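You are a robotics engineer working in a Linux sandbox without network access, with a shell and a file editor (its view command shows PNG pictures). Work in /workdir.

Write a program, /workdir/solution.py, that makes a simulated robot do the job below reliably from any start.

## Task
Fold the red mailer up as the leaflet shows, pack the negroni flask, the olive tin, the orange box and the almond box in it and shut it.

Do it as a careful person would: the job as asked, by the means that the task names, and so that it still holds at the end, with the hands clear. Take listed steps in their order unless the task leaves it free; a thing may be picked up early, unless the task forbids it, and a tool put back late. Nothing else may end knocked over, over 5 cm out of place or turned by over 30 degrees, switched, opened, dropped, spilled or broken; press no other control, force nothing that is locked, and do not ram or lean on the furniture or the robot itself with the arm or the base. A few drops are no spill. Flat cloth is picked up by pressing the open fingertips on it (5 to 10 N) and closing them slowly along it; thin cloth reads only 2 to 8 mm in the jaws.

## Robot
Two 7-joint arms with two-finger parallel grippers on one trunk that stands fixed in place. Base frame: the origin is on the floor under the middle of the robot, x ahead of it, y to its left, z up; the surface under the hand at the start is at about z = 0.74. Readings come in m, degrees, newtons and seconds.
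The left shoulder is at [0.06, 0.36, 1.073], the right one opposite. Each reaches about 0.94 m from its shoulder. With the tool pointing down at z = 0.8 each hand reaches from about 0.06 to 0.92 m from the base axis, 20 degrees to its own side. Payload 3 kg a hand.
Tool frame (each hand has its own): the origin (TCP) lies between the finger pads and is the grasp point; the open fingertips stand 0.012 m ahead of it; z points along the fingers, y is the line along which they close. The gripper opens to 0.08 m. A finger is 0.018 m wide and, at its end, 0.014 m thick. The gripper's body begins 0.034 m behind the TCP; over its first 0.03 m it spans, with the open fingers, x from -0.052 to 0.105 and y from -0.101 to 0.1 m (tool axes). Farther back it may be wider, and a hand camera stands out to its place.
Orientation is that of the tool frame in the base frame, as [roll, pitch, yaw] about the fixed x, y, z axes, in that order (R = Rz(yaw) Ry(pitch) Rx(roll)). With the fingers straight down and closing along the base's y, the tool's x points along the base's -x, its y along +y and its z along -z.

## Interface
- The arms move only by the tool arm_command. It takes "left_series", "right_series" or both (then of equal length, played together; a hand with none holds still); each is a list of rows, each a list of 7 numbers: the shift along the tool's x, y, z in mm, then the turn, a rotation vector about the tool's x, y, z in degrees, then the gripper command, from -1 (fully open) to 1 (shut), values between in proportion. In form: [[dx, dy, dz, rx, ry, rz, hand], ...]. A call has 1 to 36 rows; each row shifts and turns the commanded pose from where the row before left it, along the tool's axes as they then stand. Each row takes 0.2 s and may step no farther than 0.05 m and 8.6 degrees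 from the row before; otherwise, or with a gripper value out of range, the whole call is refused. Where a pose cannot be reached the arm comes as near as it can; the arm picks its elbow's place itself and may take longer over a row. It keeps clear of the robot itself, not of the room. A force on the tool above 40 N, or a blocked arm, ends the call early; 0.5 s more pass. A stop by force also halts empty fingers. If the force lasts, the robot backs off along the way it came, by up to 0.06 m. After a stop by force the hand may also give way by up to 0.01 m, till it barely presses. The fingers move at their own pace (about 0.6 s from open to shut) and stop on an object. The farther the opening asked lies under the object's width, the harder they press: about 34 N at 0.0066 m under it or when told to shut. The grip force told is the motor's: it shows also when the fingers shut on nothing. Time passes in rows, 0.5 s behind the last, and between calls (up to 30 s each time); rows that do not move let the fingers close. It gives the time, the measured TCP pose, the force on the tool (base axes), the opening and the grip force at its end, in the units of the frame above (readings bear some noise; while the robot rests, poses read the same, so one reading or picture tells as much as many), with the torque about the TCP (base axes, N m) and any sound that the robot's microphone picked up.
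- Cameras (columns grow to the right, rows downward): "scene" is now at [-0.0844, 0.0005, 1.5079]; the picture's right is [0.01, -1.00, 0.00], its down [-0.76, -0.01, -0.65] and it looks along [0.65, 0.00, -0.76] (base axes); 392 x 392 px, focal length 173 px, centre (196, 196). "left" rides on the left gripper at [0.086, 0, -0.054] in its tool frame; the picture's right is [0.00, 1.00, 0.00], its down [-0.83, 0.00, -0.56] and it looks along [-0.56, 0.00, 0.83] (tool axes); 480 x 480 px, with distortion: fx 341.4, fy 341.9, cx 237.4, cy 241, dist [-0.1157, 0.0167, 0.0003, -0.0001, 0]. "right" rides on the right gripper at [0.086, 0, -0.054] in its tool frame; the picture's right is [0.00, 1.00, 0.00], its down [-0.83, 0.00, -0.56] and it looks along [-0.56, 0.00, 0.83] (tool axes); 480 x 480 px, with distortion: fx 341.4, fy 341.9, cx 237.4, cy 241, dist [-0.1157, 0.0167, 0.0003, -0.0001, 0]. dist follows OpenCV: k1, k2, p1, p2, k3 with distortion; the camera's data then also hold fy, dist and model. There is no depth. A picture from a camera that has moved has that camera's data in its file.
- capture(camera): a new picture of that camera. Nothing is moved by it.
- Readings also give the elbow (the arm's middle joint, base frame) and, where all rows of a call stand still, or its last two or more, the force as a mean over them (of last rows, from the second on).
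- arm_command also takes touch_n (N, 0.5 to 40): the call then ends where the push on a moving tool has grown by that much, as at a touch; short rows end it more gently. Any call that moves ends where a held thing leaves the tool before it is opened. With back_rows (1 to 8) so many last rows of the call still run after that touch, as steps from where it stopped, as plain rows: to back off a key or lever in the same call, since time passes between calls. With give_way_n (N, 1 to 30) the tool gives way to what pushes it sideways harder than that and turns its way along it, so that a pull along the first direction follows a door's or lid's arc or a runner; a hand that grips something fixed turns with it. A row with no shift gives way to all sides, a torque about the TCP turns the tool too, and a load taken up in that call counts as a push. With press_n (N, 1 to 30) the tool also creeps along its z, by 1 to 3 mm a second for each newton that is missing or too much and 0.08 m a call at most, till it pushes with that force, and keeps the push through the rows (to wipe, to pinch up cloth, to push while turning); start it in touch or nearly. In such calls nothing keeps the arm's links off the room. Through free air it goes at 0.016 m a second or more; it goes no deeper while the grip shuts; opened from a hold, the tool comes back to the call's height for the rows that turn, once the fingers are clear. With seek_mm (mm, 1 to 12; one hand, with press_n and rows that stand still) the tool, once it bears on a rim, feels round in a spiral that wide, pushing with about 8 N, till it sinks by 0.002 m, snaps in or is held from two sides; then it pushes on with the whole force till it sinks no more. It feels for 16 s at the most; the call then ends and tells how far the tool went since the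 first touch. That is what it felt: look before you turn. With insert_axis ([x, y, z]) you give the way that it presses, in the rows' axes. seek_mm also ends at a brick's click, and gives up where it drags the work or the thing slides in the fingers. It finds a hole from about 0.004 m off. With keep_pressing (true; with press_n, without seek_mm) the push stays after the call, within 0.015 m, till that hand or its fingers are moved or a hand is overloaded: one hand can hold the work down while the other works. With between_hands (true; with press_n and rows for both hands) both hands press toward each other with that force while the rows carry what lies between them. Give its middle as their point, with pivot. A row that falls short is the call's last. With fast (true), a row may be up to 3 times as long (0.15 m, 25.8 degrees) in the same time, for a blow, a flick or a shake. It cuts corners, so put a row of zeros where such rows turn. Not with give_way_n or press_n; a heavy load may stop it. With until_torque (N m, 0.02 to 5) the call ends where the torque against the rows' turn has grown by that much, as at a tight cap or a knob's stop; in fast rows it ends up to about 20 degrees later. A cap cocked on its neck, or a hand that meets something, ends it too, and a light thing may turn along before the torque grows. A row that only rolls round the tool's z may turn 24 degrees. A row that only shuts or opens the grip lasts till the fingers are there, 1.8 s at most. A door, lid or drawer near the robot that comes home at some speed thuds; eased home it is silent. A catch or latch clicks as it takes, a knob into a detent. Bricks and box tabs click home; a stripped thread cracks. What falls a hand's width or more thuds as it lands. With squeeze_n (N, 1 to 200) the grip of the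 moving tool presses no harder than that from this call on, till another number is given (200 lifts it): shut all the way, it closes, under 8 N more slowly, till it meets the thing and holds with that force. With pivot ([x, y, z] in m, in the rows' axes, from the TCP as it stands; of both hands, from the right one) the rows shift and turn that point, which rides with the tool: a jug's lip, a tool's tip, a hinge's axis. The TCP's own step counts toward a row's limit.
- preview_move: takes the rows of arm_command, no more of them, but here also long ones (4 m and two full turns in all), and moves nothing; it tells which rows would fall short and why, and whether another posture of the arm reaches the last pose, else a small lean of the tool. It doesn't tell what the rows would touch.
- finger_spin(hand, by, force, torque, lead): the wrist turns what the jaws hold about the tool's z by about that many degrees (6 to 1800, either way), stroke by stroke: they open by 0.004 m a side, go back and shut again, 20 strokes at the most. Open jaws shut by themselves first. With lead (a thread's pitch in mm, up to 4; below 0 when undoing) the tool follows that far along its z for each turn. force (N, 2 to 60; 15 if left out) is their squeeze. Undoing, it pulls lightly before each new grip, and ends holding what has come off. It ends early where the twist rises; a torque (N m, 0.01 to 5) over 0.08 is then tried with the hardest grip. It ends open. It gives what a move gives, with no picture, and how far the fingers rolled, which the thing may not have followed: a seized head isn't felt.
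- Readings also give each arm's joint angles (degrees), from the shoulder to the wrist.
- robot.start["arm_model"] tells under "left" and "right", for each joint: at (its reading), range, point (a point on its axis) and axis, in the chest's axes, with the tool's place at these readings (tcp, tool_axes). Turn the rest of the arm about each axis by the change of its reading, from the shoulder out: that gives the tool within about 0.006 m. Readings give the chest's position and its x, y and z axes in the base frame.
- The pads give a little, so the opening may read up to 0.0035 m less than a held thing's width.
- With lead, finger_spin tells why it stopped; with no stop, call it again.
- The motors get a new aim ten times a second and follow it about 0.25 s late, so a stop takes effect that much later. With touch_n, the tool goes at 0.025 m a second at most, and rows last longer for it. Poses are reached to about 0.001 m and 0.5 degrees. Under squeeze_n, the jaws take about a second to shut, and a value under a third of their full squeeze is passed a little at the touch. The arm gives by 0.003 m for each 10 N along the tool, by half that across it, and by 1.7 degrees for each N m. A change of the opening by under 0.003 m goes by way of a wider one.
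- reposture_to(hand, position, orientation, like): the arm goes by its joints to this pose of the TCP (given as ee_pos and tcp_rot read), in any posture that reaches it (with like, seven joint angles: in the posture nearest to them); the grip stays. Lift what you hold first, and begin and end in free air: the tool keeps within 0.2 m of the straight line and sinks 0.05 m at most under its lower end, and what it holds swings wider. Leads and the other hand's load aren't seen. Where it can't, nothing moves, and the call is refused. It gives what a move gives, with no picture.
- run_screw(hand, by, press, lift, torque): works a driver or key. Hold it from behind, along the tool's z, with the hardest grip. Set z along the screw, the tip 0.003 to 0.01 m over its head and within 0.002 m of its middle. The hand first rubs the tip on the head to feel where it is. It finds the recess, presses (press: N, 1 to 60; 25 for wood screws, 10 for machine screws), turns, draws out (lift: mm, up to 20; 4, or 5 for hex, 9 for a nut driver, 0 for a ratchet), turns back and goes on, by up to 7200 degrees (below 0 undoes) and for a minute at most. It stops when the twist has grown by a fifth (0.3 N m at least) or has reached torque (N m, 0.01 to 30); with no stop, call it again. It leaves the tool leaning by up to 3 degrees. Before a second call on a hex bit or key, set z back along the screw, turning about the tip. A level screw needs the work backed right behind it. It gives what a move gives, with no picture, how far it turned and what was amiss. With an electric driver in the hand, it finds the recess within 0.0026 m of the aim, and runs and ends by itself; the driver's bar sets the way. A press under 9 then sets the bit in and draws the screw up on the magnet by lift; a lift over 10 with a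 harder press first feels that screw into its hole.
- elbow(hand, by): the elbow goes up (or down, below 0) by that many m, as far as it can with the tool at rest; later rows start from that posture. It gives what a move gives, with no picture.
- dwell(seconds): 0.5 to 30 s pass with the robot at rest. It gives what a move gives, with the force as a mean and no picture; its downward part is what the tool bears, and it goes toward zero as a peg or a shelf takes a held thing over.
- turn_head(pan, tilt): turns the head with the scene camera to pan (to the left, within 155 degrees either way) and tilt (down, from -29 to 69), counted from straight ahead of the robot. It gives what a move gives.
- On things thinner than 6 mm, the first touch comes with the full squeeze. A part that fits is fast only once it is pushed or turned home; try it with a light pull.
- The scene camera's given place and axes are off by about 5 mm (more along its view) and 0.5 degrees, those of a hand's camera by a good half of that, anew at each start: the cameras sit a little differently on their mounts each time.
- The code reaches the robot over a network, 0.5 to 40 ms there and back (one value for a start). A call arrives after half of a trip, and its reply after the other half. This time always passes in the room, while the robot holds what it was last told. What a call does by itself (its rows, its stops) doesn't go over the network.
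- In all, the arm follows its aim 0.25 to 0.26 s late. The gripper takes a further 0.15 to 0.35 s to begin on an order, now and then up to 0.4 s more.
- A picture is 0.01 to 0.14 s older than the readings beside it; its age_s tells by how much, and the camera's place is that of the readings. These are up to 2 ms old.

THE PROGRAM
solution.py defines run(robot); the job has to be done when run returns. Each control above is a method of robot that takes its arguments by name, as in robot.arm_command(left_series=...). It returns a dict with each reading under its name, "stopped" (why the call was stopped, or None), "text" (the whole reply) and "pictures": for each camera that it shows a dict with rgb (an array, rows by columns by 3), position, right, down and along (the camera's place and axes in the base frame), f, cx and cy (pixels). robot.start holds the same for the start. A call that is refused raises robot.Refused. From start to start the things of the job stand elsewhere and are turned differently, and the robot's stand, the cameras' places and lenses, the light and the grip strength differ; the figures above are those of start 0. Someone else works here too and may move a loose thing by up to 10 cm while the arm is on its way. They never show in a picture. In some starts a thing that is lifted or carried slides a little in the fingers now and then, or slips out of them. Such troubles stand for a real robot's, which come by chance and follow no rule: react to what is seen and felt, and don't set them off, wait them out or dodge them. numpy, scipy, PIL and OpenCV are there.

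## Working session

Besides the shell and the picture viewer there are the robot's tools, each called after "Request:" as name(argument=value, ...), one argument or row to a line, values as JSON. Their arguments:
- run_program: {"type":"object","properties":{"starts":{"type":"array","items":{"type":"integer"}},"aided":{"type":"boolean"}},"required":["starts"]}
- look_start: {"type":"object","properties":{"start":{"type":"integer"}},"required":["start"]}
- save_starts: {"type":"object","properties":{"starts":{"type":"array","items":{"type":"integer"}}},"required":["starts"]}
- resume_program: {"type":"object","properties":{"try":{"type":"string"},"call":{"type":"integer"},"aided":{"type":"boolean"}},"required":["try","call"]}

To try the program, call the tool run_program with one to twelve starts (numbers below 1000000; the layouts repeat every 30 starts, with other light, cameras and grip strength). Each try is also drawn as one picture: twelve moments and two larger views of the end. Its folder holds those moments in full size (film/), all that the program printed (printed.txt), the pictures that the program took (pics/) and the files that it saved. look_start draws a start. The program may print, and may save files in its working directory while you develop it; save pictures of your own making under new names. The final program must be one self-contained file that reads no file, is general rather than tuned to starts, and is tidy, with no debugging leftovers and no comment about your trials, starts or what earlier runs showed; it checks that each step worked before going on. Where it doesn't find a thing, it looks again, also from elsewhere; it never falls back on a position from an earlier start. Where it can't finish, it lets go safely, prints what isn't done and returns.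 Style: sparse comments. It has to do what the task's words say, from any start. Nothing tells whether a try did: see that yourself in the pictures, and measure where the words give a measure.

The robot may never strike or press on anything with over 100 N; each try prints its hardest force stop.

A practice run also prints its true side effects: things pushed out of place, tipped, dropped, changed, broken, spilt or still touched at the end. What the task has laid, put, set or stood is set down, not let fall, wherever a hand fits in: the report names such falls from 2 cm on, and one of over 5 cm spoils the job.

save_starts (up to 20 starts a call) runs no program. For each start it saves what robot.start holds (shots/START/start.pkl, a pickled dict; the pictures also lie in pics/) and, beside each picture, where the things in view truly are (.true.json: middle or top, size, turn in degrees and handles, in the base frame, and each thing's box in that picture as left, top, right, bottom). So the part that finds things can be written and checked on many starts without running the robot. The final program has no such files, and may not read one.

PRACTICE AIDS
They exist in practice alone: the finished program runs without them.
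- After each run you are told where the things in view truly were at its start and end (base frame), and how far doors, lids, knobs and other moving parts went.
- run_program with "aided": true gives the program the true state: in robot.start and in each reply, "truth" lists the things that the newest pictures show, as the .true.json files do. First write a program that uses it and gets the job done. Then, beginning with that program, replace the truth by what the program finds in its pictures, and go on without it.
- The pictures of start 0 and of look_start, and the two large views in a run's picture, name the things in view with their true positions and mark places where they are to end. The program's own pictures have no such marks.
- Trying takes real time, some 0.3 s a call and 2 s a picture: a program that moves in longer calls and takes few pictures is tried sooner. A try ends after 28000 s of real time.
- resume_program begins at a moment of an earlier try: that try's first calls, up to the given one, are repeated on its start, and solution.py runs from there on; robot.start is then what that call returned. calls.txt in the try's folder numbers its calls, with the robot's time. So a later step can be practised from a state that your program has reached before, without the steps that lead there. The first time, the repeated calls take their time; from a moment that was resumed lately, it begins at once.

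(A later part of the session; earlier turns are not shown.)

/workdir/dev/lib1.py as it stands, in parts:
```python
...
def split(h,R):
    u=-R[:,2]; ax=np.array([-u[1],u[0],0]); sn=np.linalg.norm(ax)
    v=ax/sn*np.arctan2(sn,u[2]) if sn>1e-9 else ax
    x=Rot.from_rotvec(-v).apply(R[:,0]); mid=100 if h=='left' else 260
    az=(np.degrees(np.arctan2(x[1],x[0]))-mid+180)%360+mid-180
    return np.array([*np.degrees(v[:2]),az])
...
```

View /workdir/runs/127_start291/film.png

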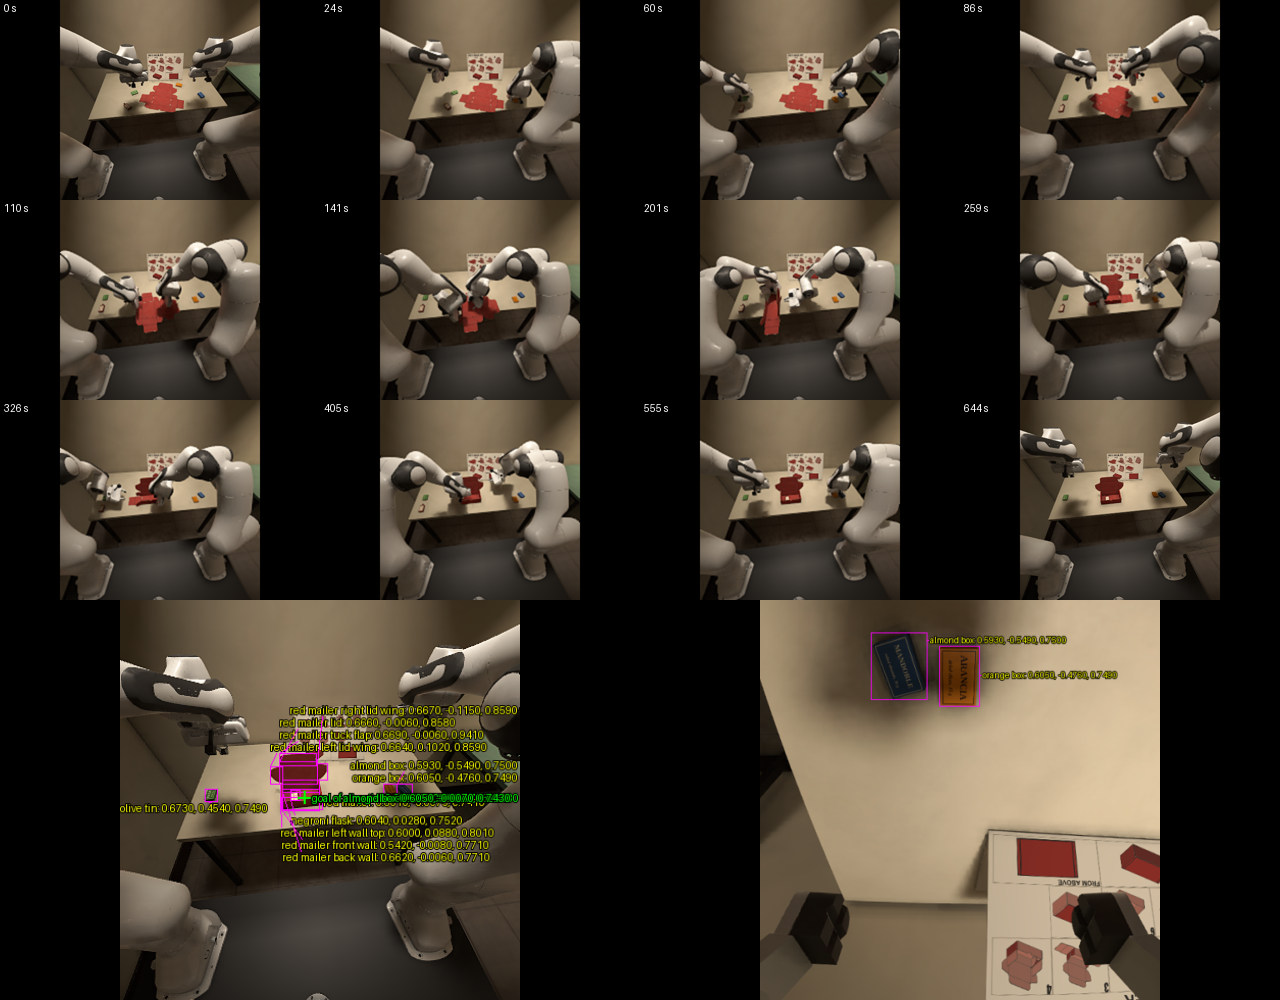

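```bash
cd /workdir && sed -n 465,1090p solution.py
```

```text
# ---------------------------------------------------------------- arms

TIP = 12.0
REACH = 775
DOWN = np.diag([-1.0, 1.0, -1.0])
UP = np.array([0.0, 0.0, 1.0])
OTHER = {"left": "right", "right": "left"}


def shoulder(hand):
    return np.array([60.0, -360.0 * SIDE[hand], 0.0])


def stretch(hand, station):
    """The wrist's distance from the shoulder."""
    place, R, _ = station
    return np.linalg.norm(place - 210 * R[:, 2] - shoulder(hand) - 333 * UP)


def tool(azimuth, lean=0, toward=None):
    """Fingers down and the camera out toward azimuth; the hand then leans that or another way."""
    toward = azimuth if toward is None else toward
    return rz(toward) @ ry(lean) @ rz(-toward) @ rz(azimuth + 180) @ DOWN


def at(x, y, z, orientation=None, opening=None):
    return np.array([x, y, z], float), orientation, opening


def jaws(opening):
    return None, None, opening


PAUSE = [jaws(None)] * 2


def lean_and_azimuth(hand, R):
    """Splits an orientation so that blending two of them keeps the wrist within its range."""
    axis = np.array([R[1, 2], -R[0, 2], 0])
    sine = np.linalg.norm(axis)
    lean = axis * np.degrees(np.arctan2(sine, -R[2, 2])) / max(sine, 1e-9)
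    x = turning(-lean) @ R[:, 0]
    middle = 180 + 60 * SIDE[hand]
    return np.array([*lean[:2], wrap(np.degrees(np.arctan2(x[1], x[0])) - middle) + middle])


def row_between(start, end):
    (p0, R0, _), (p1, R1, opening) = start, end
    shift = R0.T @ (p1 - TIP * R1[:, 2] - p0 + TIP * R0[:, 2])
    turn = np.degrees(Rotation.from_matrix(R0.T @ R1).as_rotvec())
    return [float(v) for v in (*shift, *turn, np.clip(1 - opening / 40, -1, 1))]


def rows_along(start, path):
    return [row_between(a, b) for a, b in zip([start] + path, path)]


class Arms:
    """Moves the hands through stations (place, orientation, opening), given in self.frame."""

    def __init__(self, robot):
        self.robot, self.state, self.frame = robot, robot.start, ROOM
        self.aims = {hand: (*self.measured(hand), 80) for hand in HANDS}

    def measured(self, hand):
        R = Rotation.from_euler("xyz", self.state[hand + "_tcp_rot"], degrees=True).as_matrix()
        return np.array(self.state[hand + "_ee_pos"]) * 1000 - TABLE_Z * UP + TIP * R[:, 2], R

    def aim(self, hand):
        place, R, _ = self.aims[hand]
        return to_local(self.frame, place), rz(-self.frame[2]) @ R

    def place(self, hand):
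        return to_local(self.frame, self.measured(hand)[0])

    def force(self, hand):
        return rz(-self.frame[2]) @ self.state[hand + "_contact_force"]

    def opening(self, hand):
        return self.state[hand + "_grip_width"] * 1000

    def clicked(self):
        return any(line.startswith("heard") and "click" in line
                   for line in self.state["text"].splitlines())

    def unloaded(self, hand):
        """The measured pose, less how far the arm gives under its load."""
        place, R = self.measured(hand)
        return place - R @ ([0.15, 0.15, 0.3] * (R.T @ self.state[hand + "_contact_force"])), R

    def renew_aim(self, hand, loaded=True):
        self.aims[hand] = (*(self.unloaded(hand) if loaded else self.measured(hand)), self.aims[hand][2])

    def in_room(self, hand, way):
        place, R, opening = self.aims[hand]
        stations = []
        for new_place, new_R, new_opening in way:
            place = place if new_place is None else to_room(self.frame, new_place)
            R = R if new_R is None else rz(self.frame[2]) @ new_R
            opening = opening if new_opening is None else new_opening
            stations.append((place, R, opening))
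        return stations

    def path(self, hand, stations, step, turn):
        path, start = [], self.aims[hand]
        for end in stations:
            a, b = lean_and_azimuth(hand, start[1]), lean_and_azimuth(hand, end[1])
            fewest = max(np.linalg.norm(end[0] - start[0]) / step, np.linalg.norm(b - a) / turn)
            for n in itertools.count(max(1, int(np.ceil(fewest - 1e-3)))):
                blend = [(start[0] + (end[0] - start[0]) * t, a + (b - a) * t)
                         for t in np.arange(1, n + 1) / n]
                piece = [(p, turning([c[0], c[1], 0]) @ tool(c[2]), end[2]) for p, c in blend]
                sizes = np.linalg.norm(np.array(rows_along(start, piece))[:, :6].reshape(n, 2, 3), axis=2)
                if (sizes < [49.5, 8.5]).all():
                    break
            path += piece
            start = end
        return path

    def move(self, left=(), right=(), step=40, turn=8, carrying=False, **options):
        """Returns False where it ends early: at a touch, or when what it carries is lost."""
        ways = {hand: self.in_room(hand, way) for hand, way in zip(HANDS, (left, right)) if len(way)}
        moving = list(ways)
        while ways:
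            paths = {hand: self.path(hand, way, step, turn) for hand, way in ways.items()}
            length = max(map(len, paths.values()))
            paths = {hand: path + path[-1:] * (length - len(path)) for hand, path in paths.items()}
            done = min(length, 36)
            series = {hand + "_series": rows_along(self.aims[hand], path[:done])
                      for hand, path in paths.items()}
            self.state = self.robot.arm_command(**series, **options)
            self.aims.update({hand: path[done - 1] for hand, path in paths.items()})
            stopped = self.state["stopped"]
            if stopped:
                touched, lost = "as much as was asked" in stopped, "left the tool" in stopped
                for hand in paths if touched or lost else HANDS:
                    self.renew_aim(hand)
                if touched or (lost and carrying):
                    return False
                if not lost:
                    raise Failed(stopped)
                done = min(int(re.search(r"\d+", stopped)[0]), length - 1)
            ways = {hand: path[done:] for hand, path in paths.items() if path[done:]}
        for hand in moving:
            if "press_n" in options:
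                self.renew_aim(hand)
            elif np.linalg.norm(self.unloaded(hand)[0] - self.aims[hand][0]) > 15:
                self.renew_aim(hand)
                raise Failed(f"the {hand} hand fell short of its aim")
            elif (np.linalg.norm(self.force(hand)) < 1.6
                  and np.linalg.norm(self.state[hand + "_moment"]) < 0.08):
                self.renew_aim(hand, loaded=False)
        return True

    def go(self, hand, *way, **options):
        return self.move(**{hand: way}, **options)

    def shift(self, hand, x, y, z, **options):
        return self.go(hand, at(*(self.aim(hand)[0] + [x, y, z])), **options)

    def reposture(self, hand, station):
        """Goes there by the joints, into a posture with the elbow up and the wrist straight."""
        place, R, _ = self.in_room(hand, [station])[0]
        tcp = place - TIP * R[:, 2] + TABLE_Z * UP
        swing = SIDE[hand] * np.degrees(np.arctan2(*(tcp - shoulder(hand))[1::-1]))
        roll = np.clip(swing - SIDE[hand] * (lean_and_azimuth(hand, R)[2] - 180), -209, 119)
        self.state = self.robot.reposture_to(
            hand=hand, position=(tcp / 1000).tolist(),
            orientation=Rotation.from_matrix(R).as_euler("xyz", degrees=True).tolist(),
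            like=[float(v) for v in (swing, 30, 0, 125, 0, 40, roll)])
        self.renew_aim(hand, loaded=False)
        if self.state["stopped"]:
            raise Failed(self.state["stopped"])

    def bear_down(self, hand, force, most):
        """Lowers the hand, by most mm at the most, till it presses with that force."""
        while most > 0 and self.force(hand)[2] < force - 1:
            sink = np.clip((force - self.force(hand)[2]) / 3.2, 0.5, min(3, max(most, 0.5)))
            self.go(hand, at(*(self.aim(hand)[0] - sink * UP)), jaws(None))
            most -= sink

    def wait(self, seconds):
        self.state = self.robot.dwell(seconds=seconds)


# ---------------------------------------------------------------- hand poses at the mailer
# m is 1 on the mailer's right side and -1 on its left.

def mirrored(m, azimuth):
    return azimuth if m > 0 else 180 - azimuth


def heading(azimuth):
    return np.array([cosd(azimuth), sind(azimuth), 0.0])


def on_blank(spot, azimuth, cant, middle, turn, z):
    """A fingertip's corner on a spot, given from the blank's middle, which turns with it."""
    azimuth += turn
    return middle + rz(turn) @ spot - 5 * heading(azimuth) + z * UP, tool(azimuth, 12, azimuth + cant), 0


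def behind_flap(crease, azimuth, angle, radius, lean):
    """The shut fingertips' corner on the outer face of a flap that opens toward azimuth."""
    out = heading(azimuth)
    corner = (np.array([*crease, 1.5]) + out * (radius * cosd(angle) + 1.5 * sind(angle))
              + UP * (radius * sind(angle) - 1.5 * cosd(angle)))
    return corner + 9 * (out * cosd(lean) - UP * sind(lean)), tool(azimuth, lean), 0


def under_tuck(angle, depth):
    """The tuck flap's edge rests that far up the side of the shut, slanting fingers."""
    y = 59 + 224 * cosd(angle) - depth * sind(55) + 9 * cosd(55)
    z = 224 * sind(angle) - depth * cosd(55) - 9 * sind(55)
    return at(-40, y, z, tool(90, 55), 0)


def from_side(m, x, y, z, lean, opening):
    """The hand reaches in from the side, camera uppermost, fingers closing along Y."""
    return at(m * x, y, z, tool(mirrored(m, 180), lean, mirrored(m, 0)), opening)


def behind_side(m, angle, roll, radius, lean, azimuth):
    """A fingertip's edge on the inner wall, which is bent by roll against the outer wall."""
    top = np.array([98.3, 1.5]) + 59.2 * heading(angle)[:2]
    point = top + radius * heading(angle + roll)[:2] + 1.5 * heading(angle + roll - 90)[:2]
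    half = 9 * abs(cosd(azimuth)) + 14 * abs(sind(azimuth))
    x, z = point + half * np.sign(180 - lean - angle - roll) * heading(-lean)[:2]
    return at(m * x, -10, z, tool(mirrored(m, azimuth), lean, mirrored(m, 0)), 0)


def astride_side(m, x, z, lean, opening):
    """The fingers close along X, with the edge of the inner one at x, z."""
    return at(m * (x + opening / 2 * cosd(lean)), -5, z - opening / 2 * sind(lean),
              tool(270, lean, mirrored(m, 0)), opening)


def lid_flap_grip(angle, opening):
    """How far out along an upright lid's flap, and at what Y, the hand bends it to angle."""
    y = 57.5 - 38 * sind(angle) + 1.5 * cosd(angle) + opening / 2
    return 38 * cosd(angle) + 1.5 * sind(angle), y + np.interp(angle, [70, 95], [14, 3])


def astride_tuck(angle, opening, further):
    """One finger behind the lid, which is shut as far as angle, while the other bends the tuck flap in."""
    flap = angle + np.interp(angle, [30, 55, 66, 78], [98, 110, 110, 104])
    radius = np.interp(angle, [45, 55, 60, 78], [30, 33, 33, 20])
    y = 59 - 114.3 * sind(angle) - radius * sind(flap) + 1.5 * cosd(flap)
    z = 62.1 + 114.3 * cosd(angle) + radius * cosd(flap) + 1.5 * sind(flap)
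    middle, tilt = further + opening / 2, np.interp(angle, [5, 40], [-8, 10])
    return at(52, y + middle * cosd(tilt), z + middle * sind(tilt), rx(tilt) @ tool(180, 6), opening)


def turned(grip, about, rotation, shift=(0, 0, 0)):
    place, R = grip
    return np.array(about) + rotation @ (place - about) + shift, rotation @ R, None


# ---------------------------------------------------------------- the job

# x, y, z, azimuth and lean of the left hand; the right one mirrors it
SURVEY = [(520, 300, 365, 180, 22), (690, 310, 300, 180, 15), (600, 200, 260, 70, 5)]
SECOND_SURVEY = [(470, 420, 300, 120, 15), (700, 400, 300, 170, 28), (540, 170, 330, 150, 15)]
PACKING = [("negroni flask", -33, 0), ("orange box", 33, 0), ("olive tin", -35, 19), ("almond box", 35, 18)]
PRESS_SPOTS = [(m * x, y, 0) for x, y in ((128, 0), (40, -88), (40, 175)) for m in (-1, 1)]
WORK_X = 595
CLEAR_Y = 400
GOES = 3


class Job:
    def __init__(self, robot):
        self.robot, self.arms = robot, Arms(robot)
        self.white, self.mounts = {}, {hand: np.zeros(6) for hand in HANDS}
        self.edge = self.span = self.mailer = None
        self.folds, self.things = {}, {}

    def steps(self):
        """What is done, how, and which fold it makes."""
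        return [
            ("find the mailer and the things", self.survey, None),
            ("clear room for folding", self.clear_room, None),
            ("fold the front wall", self.fold_front, "front"),
            ("fold the back wall", self.fold_back, "back"),
            ("fold the right side", lambda: self.fold_side("right"), "right outer"),
            ("fold the left side", lambda: self.fold_side("left"), "left outer"),
            ("pack the four things", self.pack, None),
            ("fold the lid's tuck flap", self.fold_tuck, "tuck"),
            ("fold the lid's right wing", lambda: self.fold_wing("right"), None),
            ("fold the lid's left wing", lambda: self.fold_wing("left"), None),
            ("shut the lid", self.shut, "lid"),
        ]

    def made(self, fold):
        return fold is not None and self.folds.get(fold, 0) >= FOLDS[fold][0]

    def stands(self, wall):
        return self.folds.get(wall, 0) > 60

    def carry_out(self, action, fold):
        for go in range(1, GOES + 1):
            try:
                if go > 1 and self.mailer is not None:
                    self.take_stock(fold)
                # These two can look right from afar and still need pressing home.
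                if fold in ("front", "lid") or not self.made(fold):
                    action()
                if fold and not self.made(fold):
                    raise Failed(f"the {fold} panel doesn't stay folded")
                return
            except (Failed, self.robot.Refused) as error:
                print(f"Trouble: {error}")
                self.let_go()
                if go == GOES:
                    raise

    def let_go(self):
        """Both hands back off at once, so that a springy panel can't shove the mailer about."""
        arms = self.arms

        def release(hand):
            arms.renew_aim(hand)
            if arms.aims[hand][2] == 0 and any(self.holds(hand, name) for name in self.things):
                self.set_down(hand, 8, arms.opening(hand) + 8)
            if arms.opening(hand) > 1.2:
                arms.go(hand, jaws(min(80, arms.opening(hand) + 32)), *PAUSE, *PAUSE)

        def back_off(*hands):
            aims = {hand: arms.aim(hand) for hand in hands}
            arms.move(**{hand: [at(*(place - 80 * R[:, 2]))] for hand, (place, R) in aims.items()}, step=10)

        arms.frame = ROOM
        for action, *arguments in ([(release, hand) for hand in HANDS] + [(back_off, *HANDS)]
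                                   + [(self.rise, hand, 330) for hand in HANDS]):
            try:
                action(*arguments)
            except (Failed, self.robot.Refused) as error:
                print(f"Trouble while letting go: {error}")

    def take_stock(self, fold):
        x, y, z, azimuth, lean = SURVEY[0]
        for hand, m in SIDE.items():
            self.arms.reposture(hand, at(x, -m * y, z, tool(azimuth, -lean)))
        views = self.look_over_table([(np.clip(self.mailer[0], 450, 600), 330, 230, 270, 68), SURVEY[0]])
        self.locate(views, fold, *(wall for wall in ("front", "back") if self.stands(wall) and wall != fold))
        self.note_things(views, list(self.things))
        self.clear_room()

    # -------- looking

    def look(self, *hands):
        views = []
        for hand in hands or HANDS:
            picture = self.robot.capture(camera=hand)["pictures"][hand]
            view = View(hand, picture, self.arms.opening(hand), self.white.get(hand))
            self.white[hand], view.mount = view.white, self.mounts[hand]
            views.append(view)
        return views

    def look_over_table(self, stations):
        self.arms.frame = ROOM
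        views = []
        for x, y, z, azimuth, lean in stations:
            self.arms.move(left=[at(x, y, z, tool(azimuth, -lean), 0)],
                           right=[at(x, -y, z, tool(-azimuth, -lean), 0)], step=48)
            views += self.look()
        return views

    def find_blank(self, views, calibrate=False):
        pose, _, quality = fit_mailer(views, search_blank(views), self.folds)
        if calibrate:
            pose, _, quality = fit_mailer(views, pose, self.folds, calibrate=True, reaches=(9, 6, 4, 3))
        if quality < 0.6:
            return False
        self.mailer = pose
        self.mounts.update({view.hand: view.mount for view in views})
        return True

    def locate(self, views, fold, *loose):
        """Measures the mailer's pose, which becomes the arms' frame, the fold's state and the loose angles."""
        states = FOLDS[fold][1] if fold else [{}]

        def best(poses):
            fits = [fit_mailer(views, pose, {**self.folds, **state}, (*loose, *state))
                    for pose in poses for state in states]
            return max(fits, key=lambda fit: fit[2] + 2 * overlap(views, *fit[:2]))

        found = []
        for ring, turns in ((0, [0]), (22, [0]), (50, [-10, 10]), (90, [-10, 10])):
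            rough = best(np.add(self.mailer, ring * heading(way) + turn * UP)
                         for way in range(0, 360, 60 if ring else 360) for turn in turns)
            found.append(best(rough[:1]))
            pose, folds, quality = max(found, key=lambda fit: fit[2])
            if quality > 0.58:
                break
        if quality < 0.5:
            raise Failed("the mailer doesn't look as it should")
        self.arms.frame = self.mailer = pose
        self.folds = folds

    def note_things(self, views, names):
        hidden = mailer_solids(self.mailer, self.folds)
        found = {name: find_thing(views, name, hidden) for name in names}
        self.things.update({name: pose for name, pose in found.items() if pose is not None})
        return [name for name in names if found[name] is None]

    def search_things(self, names, stations=SURVEY + SECOND_SURVEY):
        """Returns those that can't be found from anywhere."""
        for station in stations:
            names = names and self.note_things(self.look_over_table([station]), names)
        return names

    def find_again(self, name):
        if self.search_things([name]):
            raise Failed(f"can't find the {name}")

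    def survey(self):
        views = []
        for stations in (SURVEY, SECOND_SURVEY):
            views += self.look_over_table(stations)
            table = find_table(views[:2] + views[6:8])
            if table and self.find_blank(views, calibrate=True):
                self.edge, self.span = table
                for name in self.search_things(self.note_things(views, THINGS), SECOND_SURVEY):
                    self.find_again(name)
                return
        raise Failed("can't find the blank or the table's edge")

    # -------- handling the four things

    def rise(self, hand, z):
        self.arms.shift(hand, 0, 0, max(0, z - self.arms.aim(hand)[0][2]))

    def drag(self, hand, name, azimuth, distance, lean):
        """Presses on the thing and draws it toward azimuth."""
        arms, way = self.arms, heading(azimuth)
        place = np.array([*self.things[name][:2], THINGS[name][2] + 9 * sind(lean)]) + 6 * way
        arms.go(hand, at(*(place + 100 * way + 90 * UP), tool(azimuth + 180, lean, azimuth), 0))
        arms.go(hand, at(*(place + 60 * way + 15 * UP)), at(*(place + 12 * UP)), step=25)
        arms.go(hand, at(*(place - 4 * UP)), step=3, touch_n=3)
        arms.bear_down(hand, 11, 5)
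        arms.shift(hand, *(distance * way), step=8)
        arms.shift(hand, 0, 0, 90)
        self.things[name] = self.things[name] + distance * way

    def make_free(self, hand, name):
        """Drags a thing that lies out of reach or close to the mailer's walls. Tells if it did."""
        place = self.things[name] * [1, 1, 0]
        inward = shoulder(hand) - place
        x, y, _ = to_local(self.mailer, place)
        if self.stands("front") and abs(x) < 235 and abs(y) < 200:
            self.drag(hand, name, -90 * SIDE[hand], 265 - abs(x), 58)
        elif np.linalg.norm(inward) > 785:
            self.drag(hand, name, np.degrees(np.arctan2(*inward[1::-1])), np.linalg.norm(inward) - 740, 28)
        else:
            return False
        return True

    def pick(self, name):
        """Returns the hand that now holds the thing, a little above the table."""
        arms = self.arms
        for _ in range(8):
            arms.frame = ROOM
            x, y, yaw = self.things[name]
            hand = "left" if y > 0 else "right"
            self.rise(hand, 100)
            if self.make_free(hand, name):
                continue
            middle = 180 + 25 * SIDE[hand]
            arms.go(hand, at(x, y, 115, tool(wrap(yaw - middle, 90) + middle, 4), 72), step=48)
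            if self.note_things(self.look(hand), [name]):
                self.find_again(name)
                if np.hypot(*(self.things[name][:2] - [x, y])) > 6:
                    continue
                arms.go(hand, at(x, y, 115, tool(wrap(yaw - middle, 90) + middle, 4), 72), step=48)
            elif np.hypot(*(self.things[name][:2] - [x, y])) > 25:
                continue
            x, y, yaw = self.things[name]
            azimuth = lean_and_azimuth(hand, arms.aim(hand)[1])[2]
            arms.go(hand, at(x, y, 36, tool(azimuth + wrap(yaw - azimuth, 90), 4)))
            if arms.go(hand, at(x, y, 9), step=5, touch_n=5):
                arms.go(hand, jaws(0), squeeze_n=200)
                arms.go(hand, *PAUSE)
                if self.holds(hand, name) and self.bring(hand, name, at(x, y, 36), step=14):
                    return hand
            arms.go(hand, jaws(76), *PAUSE)
        raise Failed(f"can't get hold of the {name}")

    def bring(self, hand, name, *way, **options):
        return self.arms.go(hand, *way, carrying=True, **options) and self.holds(hand, name)

    def holds(self, hand, name):
        return -5 < self.arms.opening(hand) - THINGS[name][1] < 3

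    def set_down(self, hand, z, opening):
        """Lowers what the hand holds till it bears, near height z, and lets go."""
        arms = self.arms
        x, y, _ = arms.aim(hand)[0]
        arms.go(hand, at(x, y, z), step=4, touch_n=3, carrying=True)
        arms.go(hand, jaws(opening), *PAUSE, *PAUSE)

    def in_the_way(self, name):
        ys = to_room(self.things[name], thing_corners(name))[:, 1]
        return ys.max() > -CLEAR_Y and ys.min() < CLEAR_Y

    def free_place(self, name):
        left = self.things[name][1] > 0
        y = min(455, self.span[1] - 35) if left else max(-455, self.span[0] + 35)
        taken = [to_room(pose, thing_corners(other)) for other, pose in self.things.items()
                 if other != name] + mailer_solids(self.mailer, self.folds)
        hulls = [cv2.convexHull(np.float32(solid[:, :2])) for solid in taken]
        near = to_room(self.edge, (0, y, 0))[0]
        for x in sorted(np.arange(near + 75, 790, 10), key=lambda x: abs(x - 540)):
            if all(cv2.pointPolygonTest(hull, (x + dx, y), True) < -62 for hull in hulls for dx in (-15, 15)):
                return x, y
        raise Failed(f"there is no room to put the {name} aside")

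    def put_aside(self, name):
        arms = self.arms
        hand = self.pick(name)
        x, y = self.free_place(name)
        if self.bring(hand, name, at(x, y, 36, tool(180, 4)), step=30):
            self.set_down(hand, 8, 70)
            self.things[name] = np.array([x, y, 0])
        else:
            self.things[name] = np.array([*arms.aim(hand)[0][:2], 0])
            arms.go(hand, jaws(76), *PAUSE)
        self.rise(hand, 115)
        if self.note_things(self.look(hand), [name]):
            self.find_again(name)

    def clear_room(self):
        for _ in range(10):
            blocking = [name for name in self.things if self.in_the_way(name)]
            if not blocking:
                return
            self.put_aside(max(blocking, key=lambda name: abs(self.things[name][1])))
        raise Failed("things keep lying in the way")

    # -------- the flat blank

    def over_blank(self, hand, azimuth=90):
        x, y = np.clip(to_room(self.mailer, MIDDLE)[:2], (430, -110), (640, 110))
        return at(x + 50 * cosd(azimuth), y - 165 * SIDE[hand], 215, tool(-azimuth * SIDE[hand]), 0)

    def look_at_blank(self, calibrate=False):
        arms = self.arms
        arms.frame = ROOM
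        views = []
        for azimuth in (165, 15, 90) if calibrate else (90,):
            arms.move(**{hand: [self.over_blank(hand, azimuth)] for hand in HANDS}, step=48)
            views += self.look()
        if not (self.find_blank(views, calibrate) or self.find_blank(self.look_over_table(SURVEY))):
            raise Failed("can't find the blank")

    def plan_slide(self, via, goal, turn):
        """For each hand a spot on the blank and a way to lean, and how far the hands can turn it."""
        start, choices = to_room(self.mailer, MIDDLE), []
        for pair, share in itertools.product(itertools.permutations(PRESS_SPOTS, 2), (1, 0.6, 0.3)):
            spots = to_room(self.mailer, pair) - start
            if not 250 < np.linalg.norm(spots[0] - spots[1]) < 270:
                continue
            skew = wrap(np.degrees(np.arctan2(*(spots[0] - spots[1])[1::-1])) - 90)
            stroke = share * (np.clip(skew + turn, -50, 50) - skew)
            grips, excess = {}, [0, abs(skew) - 55]
            for hand, spot in zip(HANDS, spots):
                for cant in (35, -35):
                    grips[hand] = spot, skew - 90 * SIDE[hand], cant * SIDE[hand]
                    poses = [on_blank(*grips[hand], *stop, 20) for stop in ((start, 0), (via, 0), (goal, stroke))]
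                    farthest = max(stretch(hand, pose) for pose in poses)
                    if farthest < REACH - 30:
                        break
                excess += [farthest - REACH] + [25 - to_local(self.edge, pose[0])[0] for pose in poses]
            cost = abs(turn - stroke) + 0.1 * abs(skew) + 0.03 * np.linalg.norm(sum(spots)) + 20 * max(excess)
            choices.append((cost, grips, stroke))
        return min(choices, key=lambda choice: choice[0])[1:]

    def slide(self, via, goal, turn):
        """Both hands press on the blank, take its middle over via to goal and turn it meanwhile."""
        arms, start = self.arms, to_room(self.mailer, MIDDLE)
        grips, turn = self.plan_slide(via, goal, turn)

        def both(*course):
            return {hand: [on_blank(*grips[hand], middle, turn * share, z) for middle, share, z in course]
                    for hand in HANDS}

        arms.move(**both((start, 0, 60), (start, 0, 14)))
        arms.move(**both((start, 0, 3)), step=2)
        try:
            arms.move(**both((via, 0, 3)), step=7)
            longest = max(np.linalg.norm(goal - via), 2.5 * abs(turn), 8)
            arms.move(**both(*[(via + (goal - via) * t, t, 3) for t in arc(0, longest, 6) / longest]))
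            yaw = self.mailer[2] + turn
            self.mailer = np.array([*to_room((*goal[:2], yaw), -MIDDLE)[:2], yaw])
        except Failed as error:
            print(f"Sliding was cut short: {error}")
        arms.move(**{hand: [at(*arms.aim(hand)[0][:2], 40)] for hand in HANDS}, step=12)

    def clear_of_table(self):
        """The X at which the shut fingers pass the table's edge to get under the front wall."""
        return to_local(self.edge, to_room(self.mailer, (0, -125, 0)))[0] + 31

    def bring_to_edge(self):
        """A blank that has to stay further from the edge is turned, so that the front wall still overhangs."""
        inset = max(47, 386 - self.edge[0])
        yaw = self.edge[2] + 180 + np.degrees((inset - 47) / 180)
        hub = to_room(self.edge, (max(150, 530 - self.edge[0]), -25, 0))
        goal = to_room(self.edge, (inset, min(-25, self.edge[0] - 455), 0))
        calibrated = False
        for _ in range(10):
            central = np.linalg.norm(to_room(self.mailer, MIDDLE) - hub) < 110
            self.look_at_blank(calibrate=central and not calibrated)
            calibrated |= central
            middle, turn = to_room(self.mailer, MIDDLE), wrap(yaw - self.mailer[2])
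            depth, across, _ = to_local(self.edge, middle) - to_local(self.edge, goal)
            if abs(turn) < 4 and abs(depth) < 9 and abs(across) < 25 and self.clear_of_table() < 90:
                return
            if abs(turn) < 25 and calibrated:
                self.slide(middle, goal + (goal - middle) * (0.1 + 3 / np.hypot(depth, across)), 1.2 * turn)
            else:
                self.slide(hub, hub, turn)
        raise Failed("the blank won't slide into place")

    # -------- front and back wall

    def hold_flat(self, hand, x, y, azimuth, lean, opening, force):
```

```bash
cd /workdir && sed -n 1378,1432p solution.py; sed -n 1510,1530p solution.py; ls runs/127_start291; ls runs/127_start291/pics | tail -60 | grep png | tr '\n' ' '; cut -c1-220 runs/127_start291/calls.txt | sed -n 280,400p
```

```text
        self.locate(self.look(), fold, *loose)

    # -------- packing

    def lid_angle(self):
        """Counted from upright, with the back wall's lean taken into it."""
        return self.folds.get("lid", 0) + 1.5 * (self.folds["back"] - 90)

    def lay_in(self, hand, name, x, below):
        """Returns whether the hand let go of the thing on the mailer's floor or on the one below."""
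        arms, m, rest = self.arms, SIDE[hand], max(17, CARD + below + 7)
        arms.frame = self.mailer
        beside = at(m * 250, 0, 36, tool(270, 4))
        y = np.clip(-3 * self.lid_angle(), -30, 3)
        if not (self.bring(hand, name, beside, step=30)
                and self.bring(hand, name, at(m * 150, y, 82), at(x, y, 82), step=35)):
            return False
        arms.go(hand, at(x, 4, 76), at(x, 4, rest), step=5, touch_n=3, carrying=True)
        held = self.holds(hand, name)
        if held and arms.place(hand)[2] > rest + 14:
            if self.bring(hand, name, at(x, 4, 85), at(x, y, 85), at(m * 250, y, 85), beside, step=25):
                self.set_down(hand, 8, 70)
            return False
        arms.go(hand, jaws(THINGS[name][1] + 4), *PAUSE, *PAUSE)
        arms.go(hand, at(x, 0, 90), step=20)
        return held

    def pack_one(self, name, x, below):
        """Returns whether the thing is then in the mailer."""
        arms = self.arms
        hand = self.pick(name)
        laid = self.lay_in(hand, name, x, below)
        self.rise(hand, 90)
        arms.go(hand, at(x, -25, 150, tool(270), 50))
        seen = seen_packed(self.look(hand)[0], self.mailer, name)
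        arms.go(hand, at(SIDE[hand] * 250, -40, 130))
        if seen:
            return True
        self.look_at_box(None, "back")
        if laid:
            return bool(self.search_things([name]))
        self.find_again(name)
        return False

    def pack(self):
        self.arms.frame = self.mailer
        for hand, m in SIDE.items():
            self.arms.go(hand, at(m * 260, -40, 170, tool(270)))
        for name, x, below in PACKING:
            if name in self.things and not any(self.pack_one(name, x, below) for _ in range(4)):
                raise Failed(f"the {name} won't go in")
            self.things.pop(name, None)
        self.look_at_box(None, "back")

    # -------- the lid
        self.ease_off("right", 12)
        arms.go("right", from_side(1, 300, 0, 130, 80, 0))
        arms.go("left", at(-135, -65, 150), self.viewpoint("left"))
        if not home:
            raise Failed("the lid won't go down")
        self.folds["back"] = 90
        self.locate(self.look(), "lid")


def run(robot):
    job = Job(robot)
    steps = job.steps()
    for i, (_, action, fold) in enumerate(steps):
        try:
            job.carry_out(action, fold)
        except (Failed, robot.Refused):
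            print(f"Not done: {'; '.join(step[0] for step in steps[i:])}.")
            return
    print("The mailer is folded, packed and shut.")
calls.txt
film
film.png
pics
printed.txt
solution.py
321_right.png 327_right.png 334_right.png 340_right.png 346_right.png 352_right.png 365_left.png 366_right.png 368_left.png 369_right.png 374_right.png 381_right.png 387_right.png 393_right.png 399_right.png 405_right.png 412_right.png 418_right.png 429_left.png 430_right.png 433_left.png 434_right.png 439_right.png 445_right.png 451_right.png 457_right.png 464_right.png 470_right.png 476_right.png 482_right.png 280 461.9 s arm_command
281 463.5 s arm_command
282 465.0 s arm_command
283 465.9 s arm_command
284 467.2 s arm_command
285 467.2 s capture
286 468.4 s arm_command
287 469.9 s arm_command
288 471.5 s arm_command
289 472.4 s arm_command
290 473.6 s arm_command
291 473.6 s capture
292 474.6 s arm_command
293 476.2 s arm_command
294 477.8 s arm_command
295 478.7 s arm_command
296 479.9 s arm_command
297 479.9 s capture
298 480.9 s arm_command
299 482.4 s arm_command
300 483.7 s arm_command
301 484.7 s arm_command
302 485.9 s arm_command
303 485.9 s capture
304 486.9 s arm_command
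305 488.4 s arm_command
306 489.8 s arm_command
307 490.7 s arm_command
308 492.0 s arm_command
309 492.0 s capture
310 493.1 s arm_command
311 494.7 s arm_command
312 496.0 s arm_command
313 498.0 s arm_command
314 499.9 s arm_command
315 502.0 s arm_command
316 503.3 s arm_command
317 505.0 s arm_command
318 506.4 s reposture_to
319 507.9 s reposture_to
320 511.5 s arm_command
321 511.5 s capture
322 511.5 s capture
323 515.3 s arm_command
324 515.3 s capture
325 515.3 s capture
326 517.8 s arm_command
327 519.5 s arm_command
328 520.2 s arm_command
329 521.7 s arm_command
330 521.8 s capture
331 522.7 s arm_command
332 524.3 s arm_command
333 525.6 s arm_command
334 526.5 s arm_command
335 527.8 s arm_command
336 527.8 s capture
337 528.8 s arm_command
338 530.3 s arm_command
339 531.6 s arm_command
340 532.7 s arm_command
341 534.0 s arm_command
342 534.0 s capture
343 535.0 s arm_command
344 536.5 s arm_command
345 538.1 s arm_command
346 539.0 s arm_command
347 540.3 s arm_command
348 540.3 s capture
349 541.3 s arm_command
350 542.8 s arm_command
351 544.4 s arm_command
352 545.3 s arm_command
353 546.5 s arm_command
354 546.5 s capture
355 547.5 s arm_command
356 549.1 s arm_command
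357 550.4 s arm_command
358 551.3 s arm_command
359 552.5 s arm_command
360 552.5 s capture
361 553.5 s arm_command
362 555.1 s arm_command
363 556.2 s arm_command
364 557.1 s arm_command
365 558.4 s arm_command
366 558.4 s capture
367 559.4 s arm_command
368 560.9 s arm_command
369 562.0 s arm_command
370 563.0 s arm_command
371 564.2 s arm_command
372 564.2 s capture
373 565.2 s arm_command
374 566.8 s arm_command
375 567.9 s arm_command
376 569.4 s arm_command
377 571.5 s arm_command
378 572.6 s arm_command
379 574.4 s arm_command
380 575.8 s reposture_to
381 577.4 s reposture_to
382 580.9 s arm_command
383 580.9 s capture
384 580.9 s capture
385 584.5 s arm_command
386 584.5 s capture
387 584.5 s capture
388 587.0 s arm_command
389 588.9 s arm_command
390 589.7 s arm_command
391 591.2 s arm_command
392 591.2 s capture
393 592.9 s arm_command
394 594.5 s arm_command
395 595.8 s arm_command
396 596.8 s arm_command
397 598.7 s arm_command
398 598.8 s capture
399 599.7 s arm_command
400 601.3 s arm_command
```

```bash
cd /workdir && ls runs/127_start291/pics | grep right.png | tr '\n' ' '; sed -n 60,158p solution.py; cat dev/b; python3 - <<'E'
import cv2,glob,numpy as np
fs=sorted(glob.glob('runs/127_start291/pics/*_right.png'))
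sel=fs[2:8]+[f for f in fs if any(k in f for k in ('309_','315_','321_','352_','418_','482_'))]
ims=[]
for f in sel:
    im=cv2.resize(cv2.imread(f),(360,360)); cv2.putText(im,f.split('/')[-1],(5,20),0,0.6,(0,255,255),2); ims.append(im)
while len(ims)%4: ims.append(np.zeros_like(ims[0]))
cv2.imwrite('dev/v.png',np.vstack([np.hstack(ims[i:i+4]) for i in range(0,len(ims),4)]))
E
```

```text
000_right.png 003_right.png 006_right.png 010_right.png 013_right.png 026_right.png 061_right.png 072_right.png 075_right.png 079_right.png 089_right.png 099_right.png 122_right.png 166_right.png 178_right.png 192_right.png 194_right.png 225_right.png 286_right.png 310_right.png 318_right.png 321_right.png 327_right.png 334_right.png 340_right.png 346_right.png 352_right.png 366_right.png 369_right.png 374_right.png 381_right.png 387_right.png 393_right.png 399_right.png 405_right.png 412_right.png 418_right.png 430_right.png 434_right.png 439_right.png 445_right.png 451_right.png 457_right.png 464_right.png 470_right.png 476_right.png 482_right.png 
def arc(start, end, step):
    return np.linspace(start, end, int(abs(end - start) / step) + 2)[1:]


# ---------------------------------------------------------------- shapes

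CARD = 3.0
MIDDLE = np.array([0.0, 55.0, 0.0])  # of the flat blank

# length, width, height
THINGS = {
    "negroni flask": (95, 44, 19),
    "olive tin": (70, 46, 19),
    "orange box": (70, 46, 18),
    "almond box": (68, 44, 20),
}


def rectangle(x0, x1, y0, y1):
    return [(x0, y0), (x1, y0), (x1, y1), (x0, y1)]


def mailer_panels():
    """name: (parent, a point of the crease, the way it extends from there, outline)"""
    tuck = [(81.5, 232), (81.5, 263), (79, 273), (71.5, 280.3), (61.5, 283)]
    ear = [(95, 62), (148.6, 62), (148.6, 99), (125, 113.5), (95, 113.5)]
    wing = [(87, 119.5), (100, 123.7), (110, 131.3), (120, 142.7), (128, 154), (135.5, 168),
            (135.5, 207), (87, 224)]
    panels = {
        "base": (None, (0, 59), (0, -1), rectangle(-98.3, 98.3, -59, 59)),
        "front": ("base", (0, -59), (0, -1), rectangle(-95, 95, -117, -59)),
        "back": ("base", (0, 59), (0, 1), rectangle(-95, 95, 59, 117.7)),
        "lid": ("back", (0, 117.7), (0, 1), rectangle(-87, 87, 117.7, 232)),
        "tuck": ("lid", (0, 232), (0, 1), tuck + [(-x, y) for x, y in tuck[::-1]]),
    }
    for hand, m in SIDE.items():
        for name, parent, crease, outline in (
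            ("front ear", "front", 95, [(x, -y) for x, y in ear]),
            ("back ear", "back", 95, ear),
            ("wing", "lid", 87, wing),
            ("outer", "base", 98.3, rectangle(98.3, 157.5, -59, 59)),
            ("top", hand + " outer", 157.5, rectangle(157.5, 164, -56, 56)),
            ("inner", hand + " top", 164, [(164, -56), (219.5, -52), (219.5, 52), (164, 56)]),
        ):
            panels[f"{hand} {name}"] = (parent, (m * crease, 0), (m, 0),
                                        [(m * x, y) for x, y in outline])
    return panels


def fold_states():
    """For each fold the angle from which it counts as made, and the states that a go at it can leave."""
    def states(names, *rows):
        return [dict(zip(names, row)) for row in rows]

    folds = {
        "front": (82, states(("front", "left front ear", "right front ear"), (0, 0, 0), (40, 0, 0), (85, -24, -24))),
        "back": (65, states(("back", "left back ear", "right back ear"), (0, 0, 0), (40, 0, 0), (82, -12, -12))),
        "tuck": (35, states(("tuck",), (0,), (55,))),
        "lid": (85, states(("lid", "tuck"), (0, 55), (35, 60), (65, 95), (90, 90))),
    }
    folds["back"][1].append({"base": 18, "back": 18})  # tipped over onto the lid
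    for hand in HANDS:
        side = [f"{hand} {name}" for name in ("front ear", "back ear", "outer", "top", "inner")]
        ears = [(front, back, 0, 0, 0) for front in (-22, 80) for back in (-10, 80)]
        folds[hand + " ears"] = (55, states(side[:2], *ears))
        walls = [(80, 80, 48, 0, 0), (82, 82, 50, 45, 65), (90, 90, 90, 81, 98)]
        folds[hand + " outer"] = (80, states(side, *ears, *walls))
    return folds


PANELS = mailer_panels()
FOLDS = fold_states()


def prism(outline, z0, z1):
    return np.array([(x, y, z) for z in (z0, z1) for x, y in outline], float)


def mailer_solids(pose, folds):
    placed, solids = {None: (rz(pose[2]), np.array([pose[0], pose[1], 0]))}, []
    for name, (parent, crease, way, outline) in PANELS.items():
        R, t = placed[parent]
        if folds.get(name):
            Q = turning(np.array([way[1], -way[0], 0]) * folds[name])
            c = np.array([*crease, CARD / 2])
            R, t = R @ Q, t + R @ (c - Q @ c)
        placed[name] = R, t
        solids.append(prism(outline, 0, CARD) @ R.T + t)
    return solids


def thing_corners(name):
    length, width, height = THINGS[name]
    if name != "negroni flask":
        return prism(rectangle(-length / 2, length / 2, -width / 2, width / 2), 0, height)
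    return np.vstack([prism(rectangle(-length / 2, 27, -width / 2, width / 2), 2, height - 2),
                      prism(rectangle(35, length / 2, -7, 7), 5, height - 5)])

#!/bin/bash
# b [last step] [run step]   builds the dev solution; "b final" builds the plain one
cd /workdir; cat src/[a-e]_*.py > solution.py
[ "$1" = final ] && exit
cat dev/hook.py >> solution.py
echo "LAST=${1:-99}; SCENE=${SCENE:-1}; RESUME=None" >> solution.py
if [ -n "$2" ]; then python3 -c "
import pickle,glob,sys
s=pickle.load(open(glob.glob('runs/$2*/state.pkl')[0],'rb'))[$3]; print('resume at call',s['n'],file=sys.stderr)
print('RESUME=%r'%pickle.dumps(($3,s)).hex())" >> solution.py; fi
[ -n "$EXP" ] && cat $EXP >> solution.py
python3 -c "exec(open('solution.py').read())"
```

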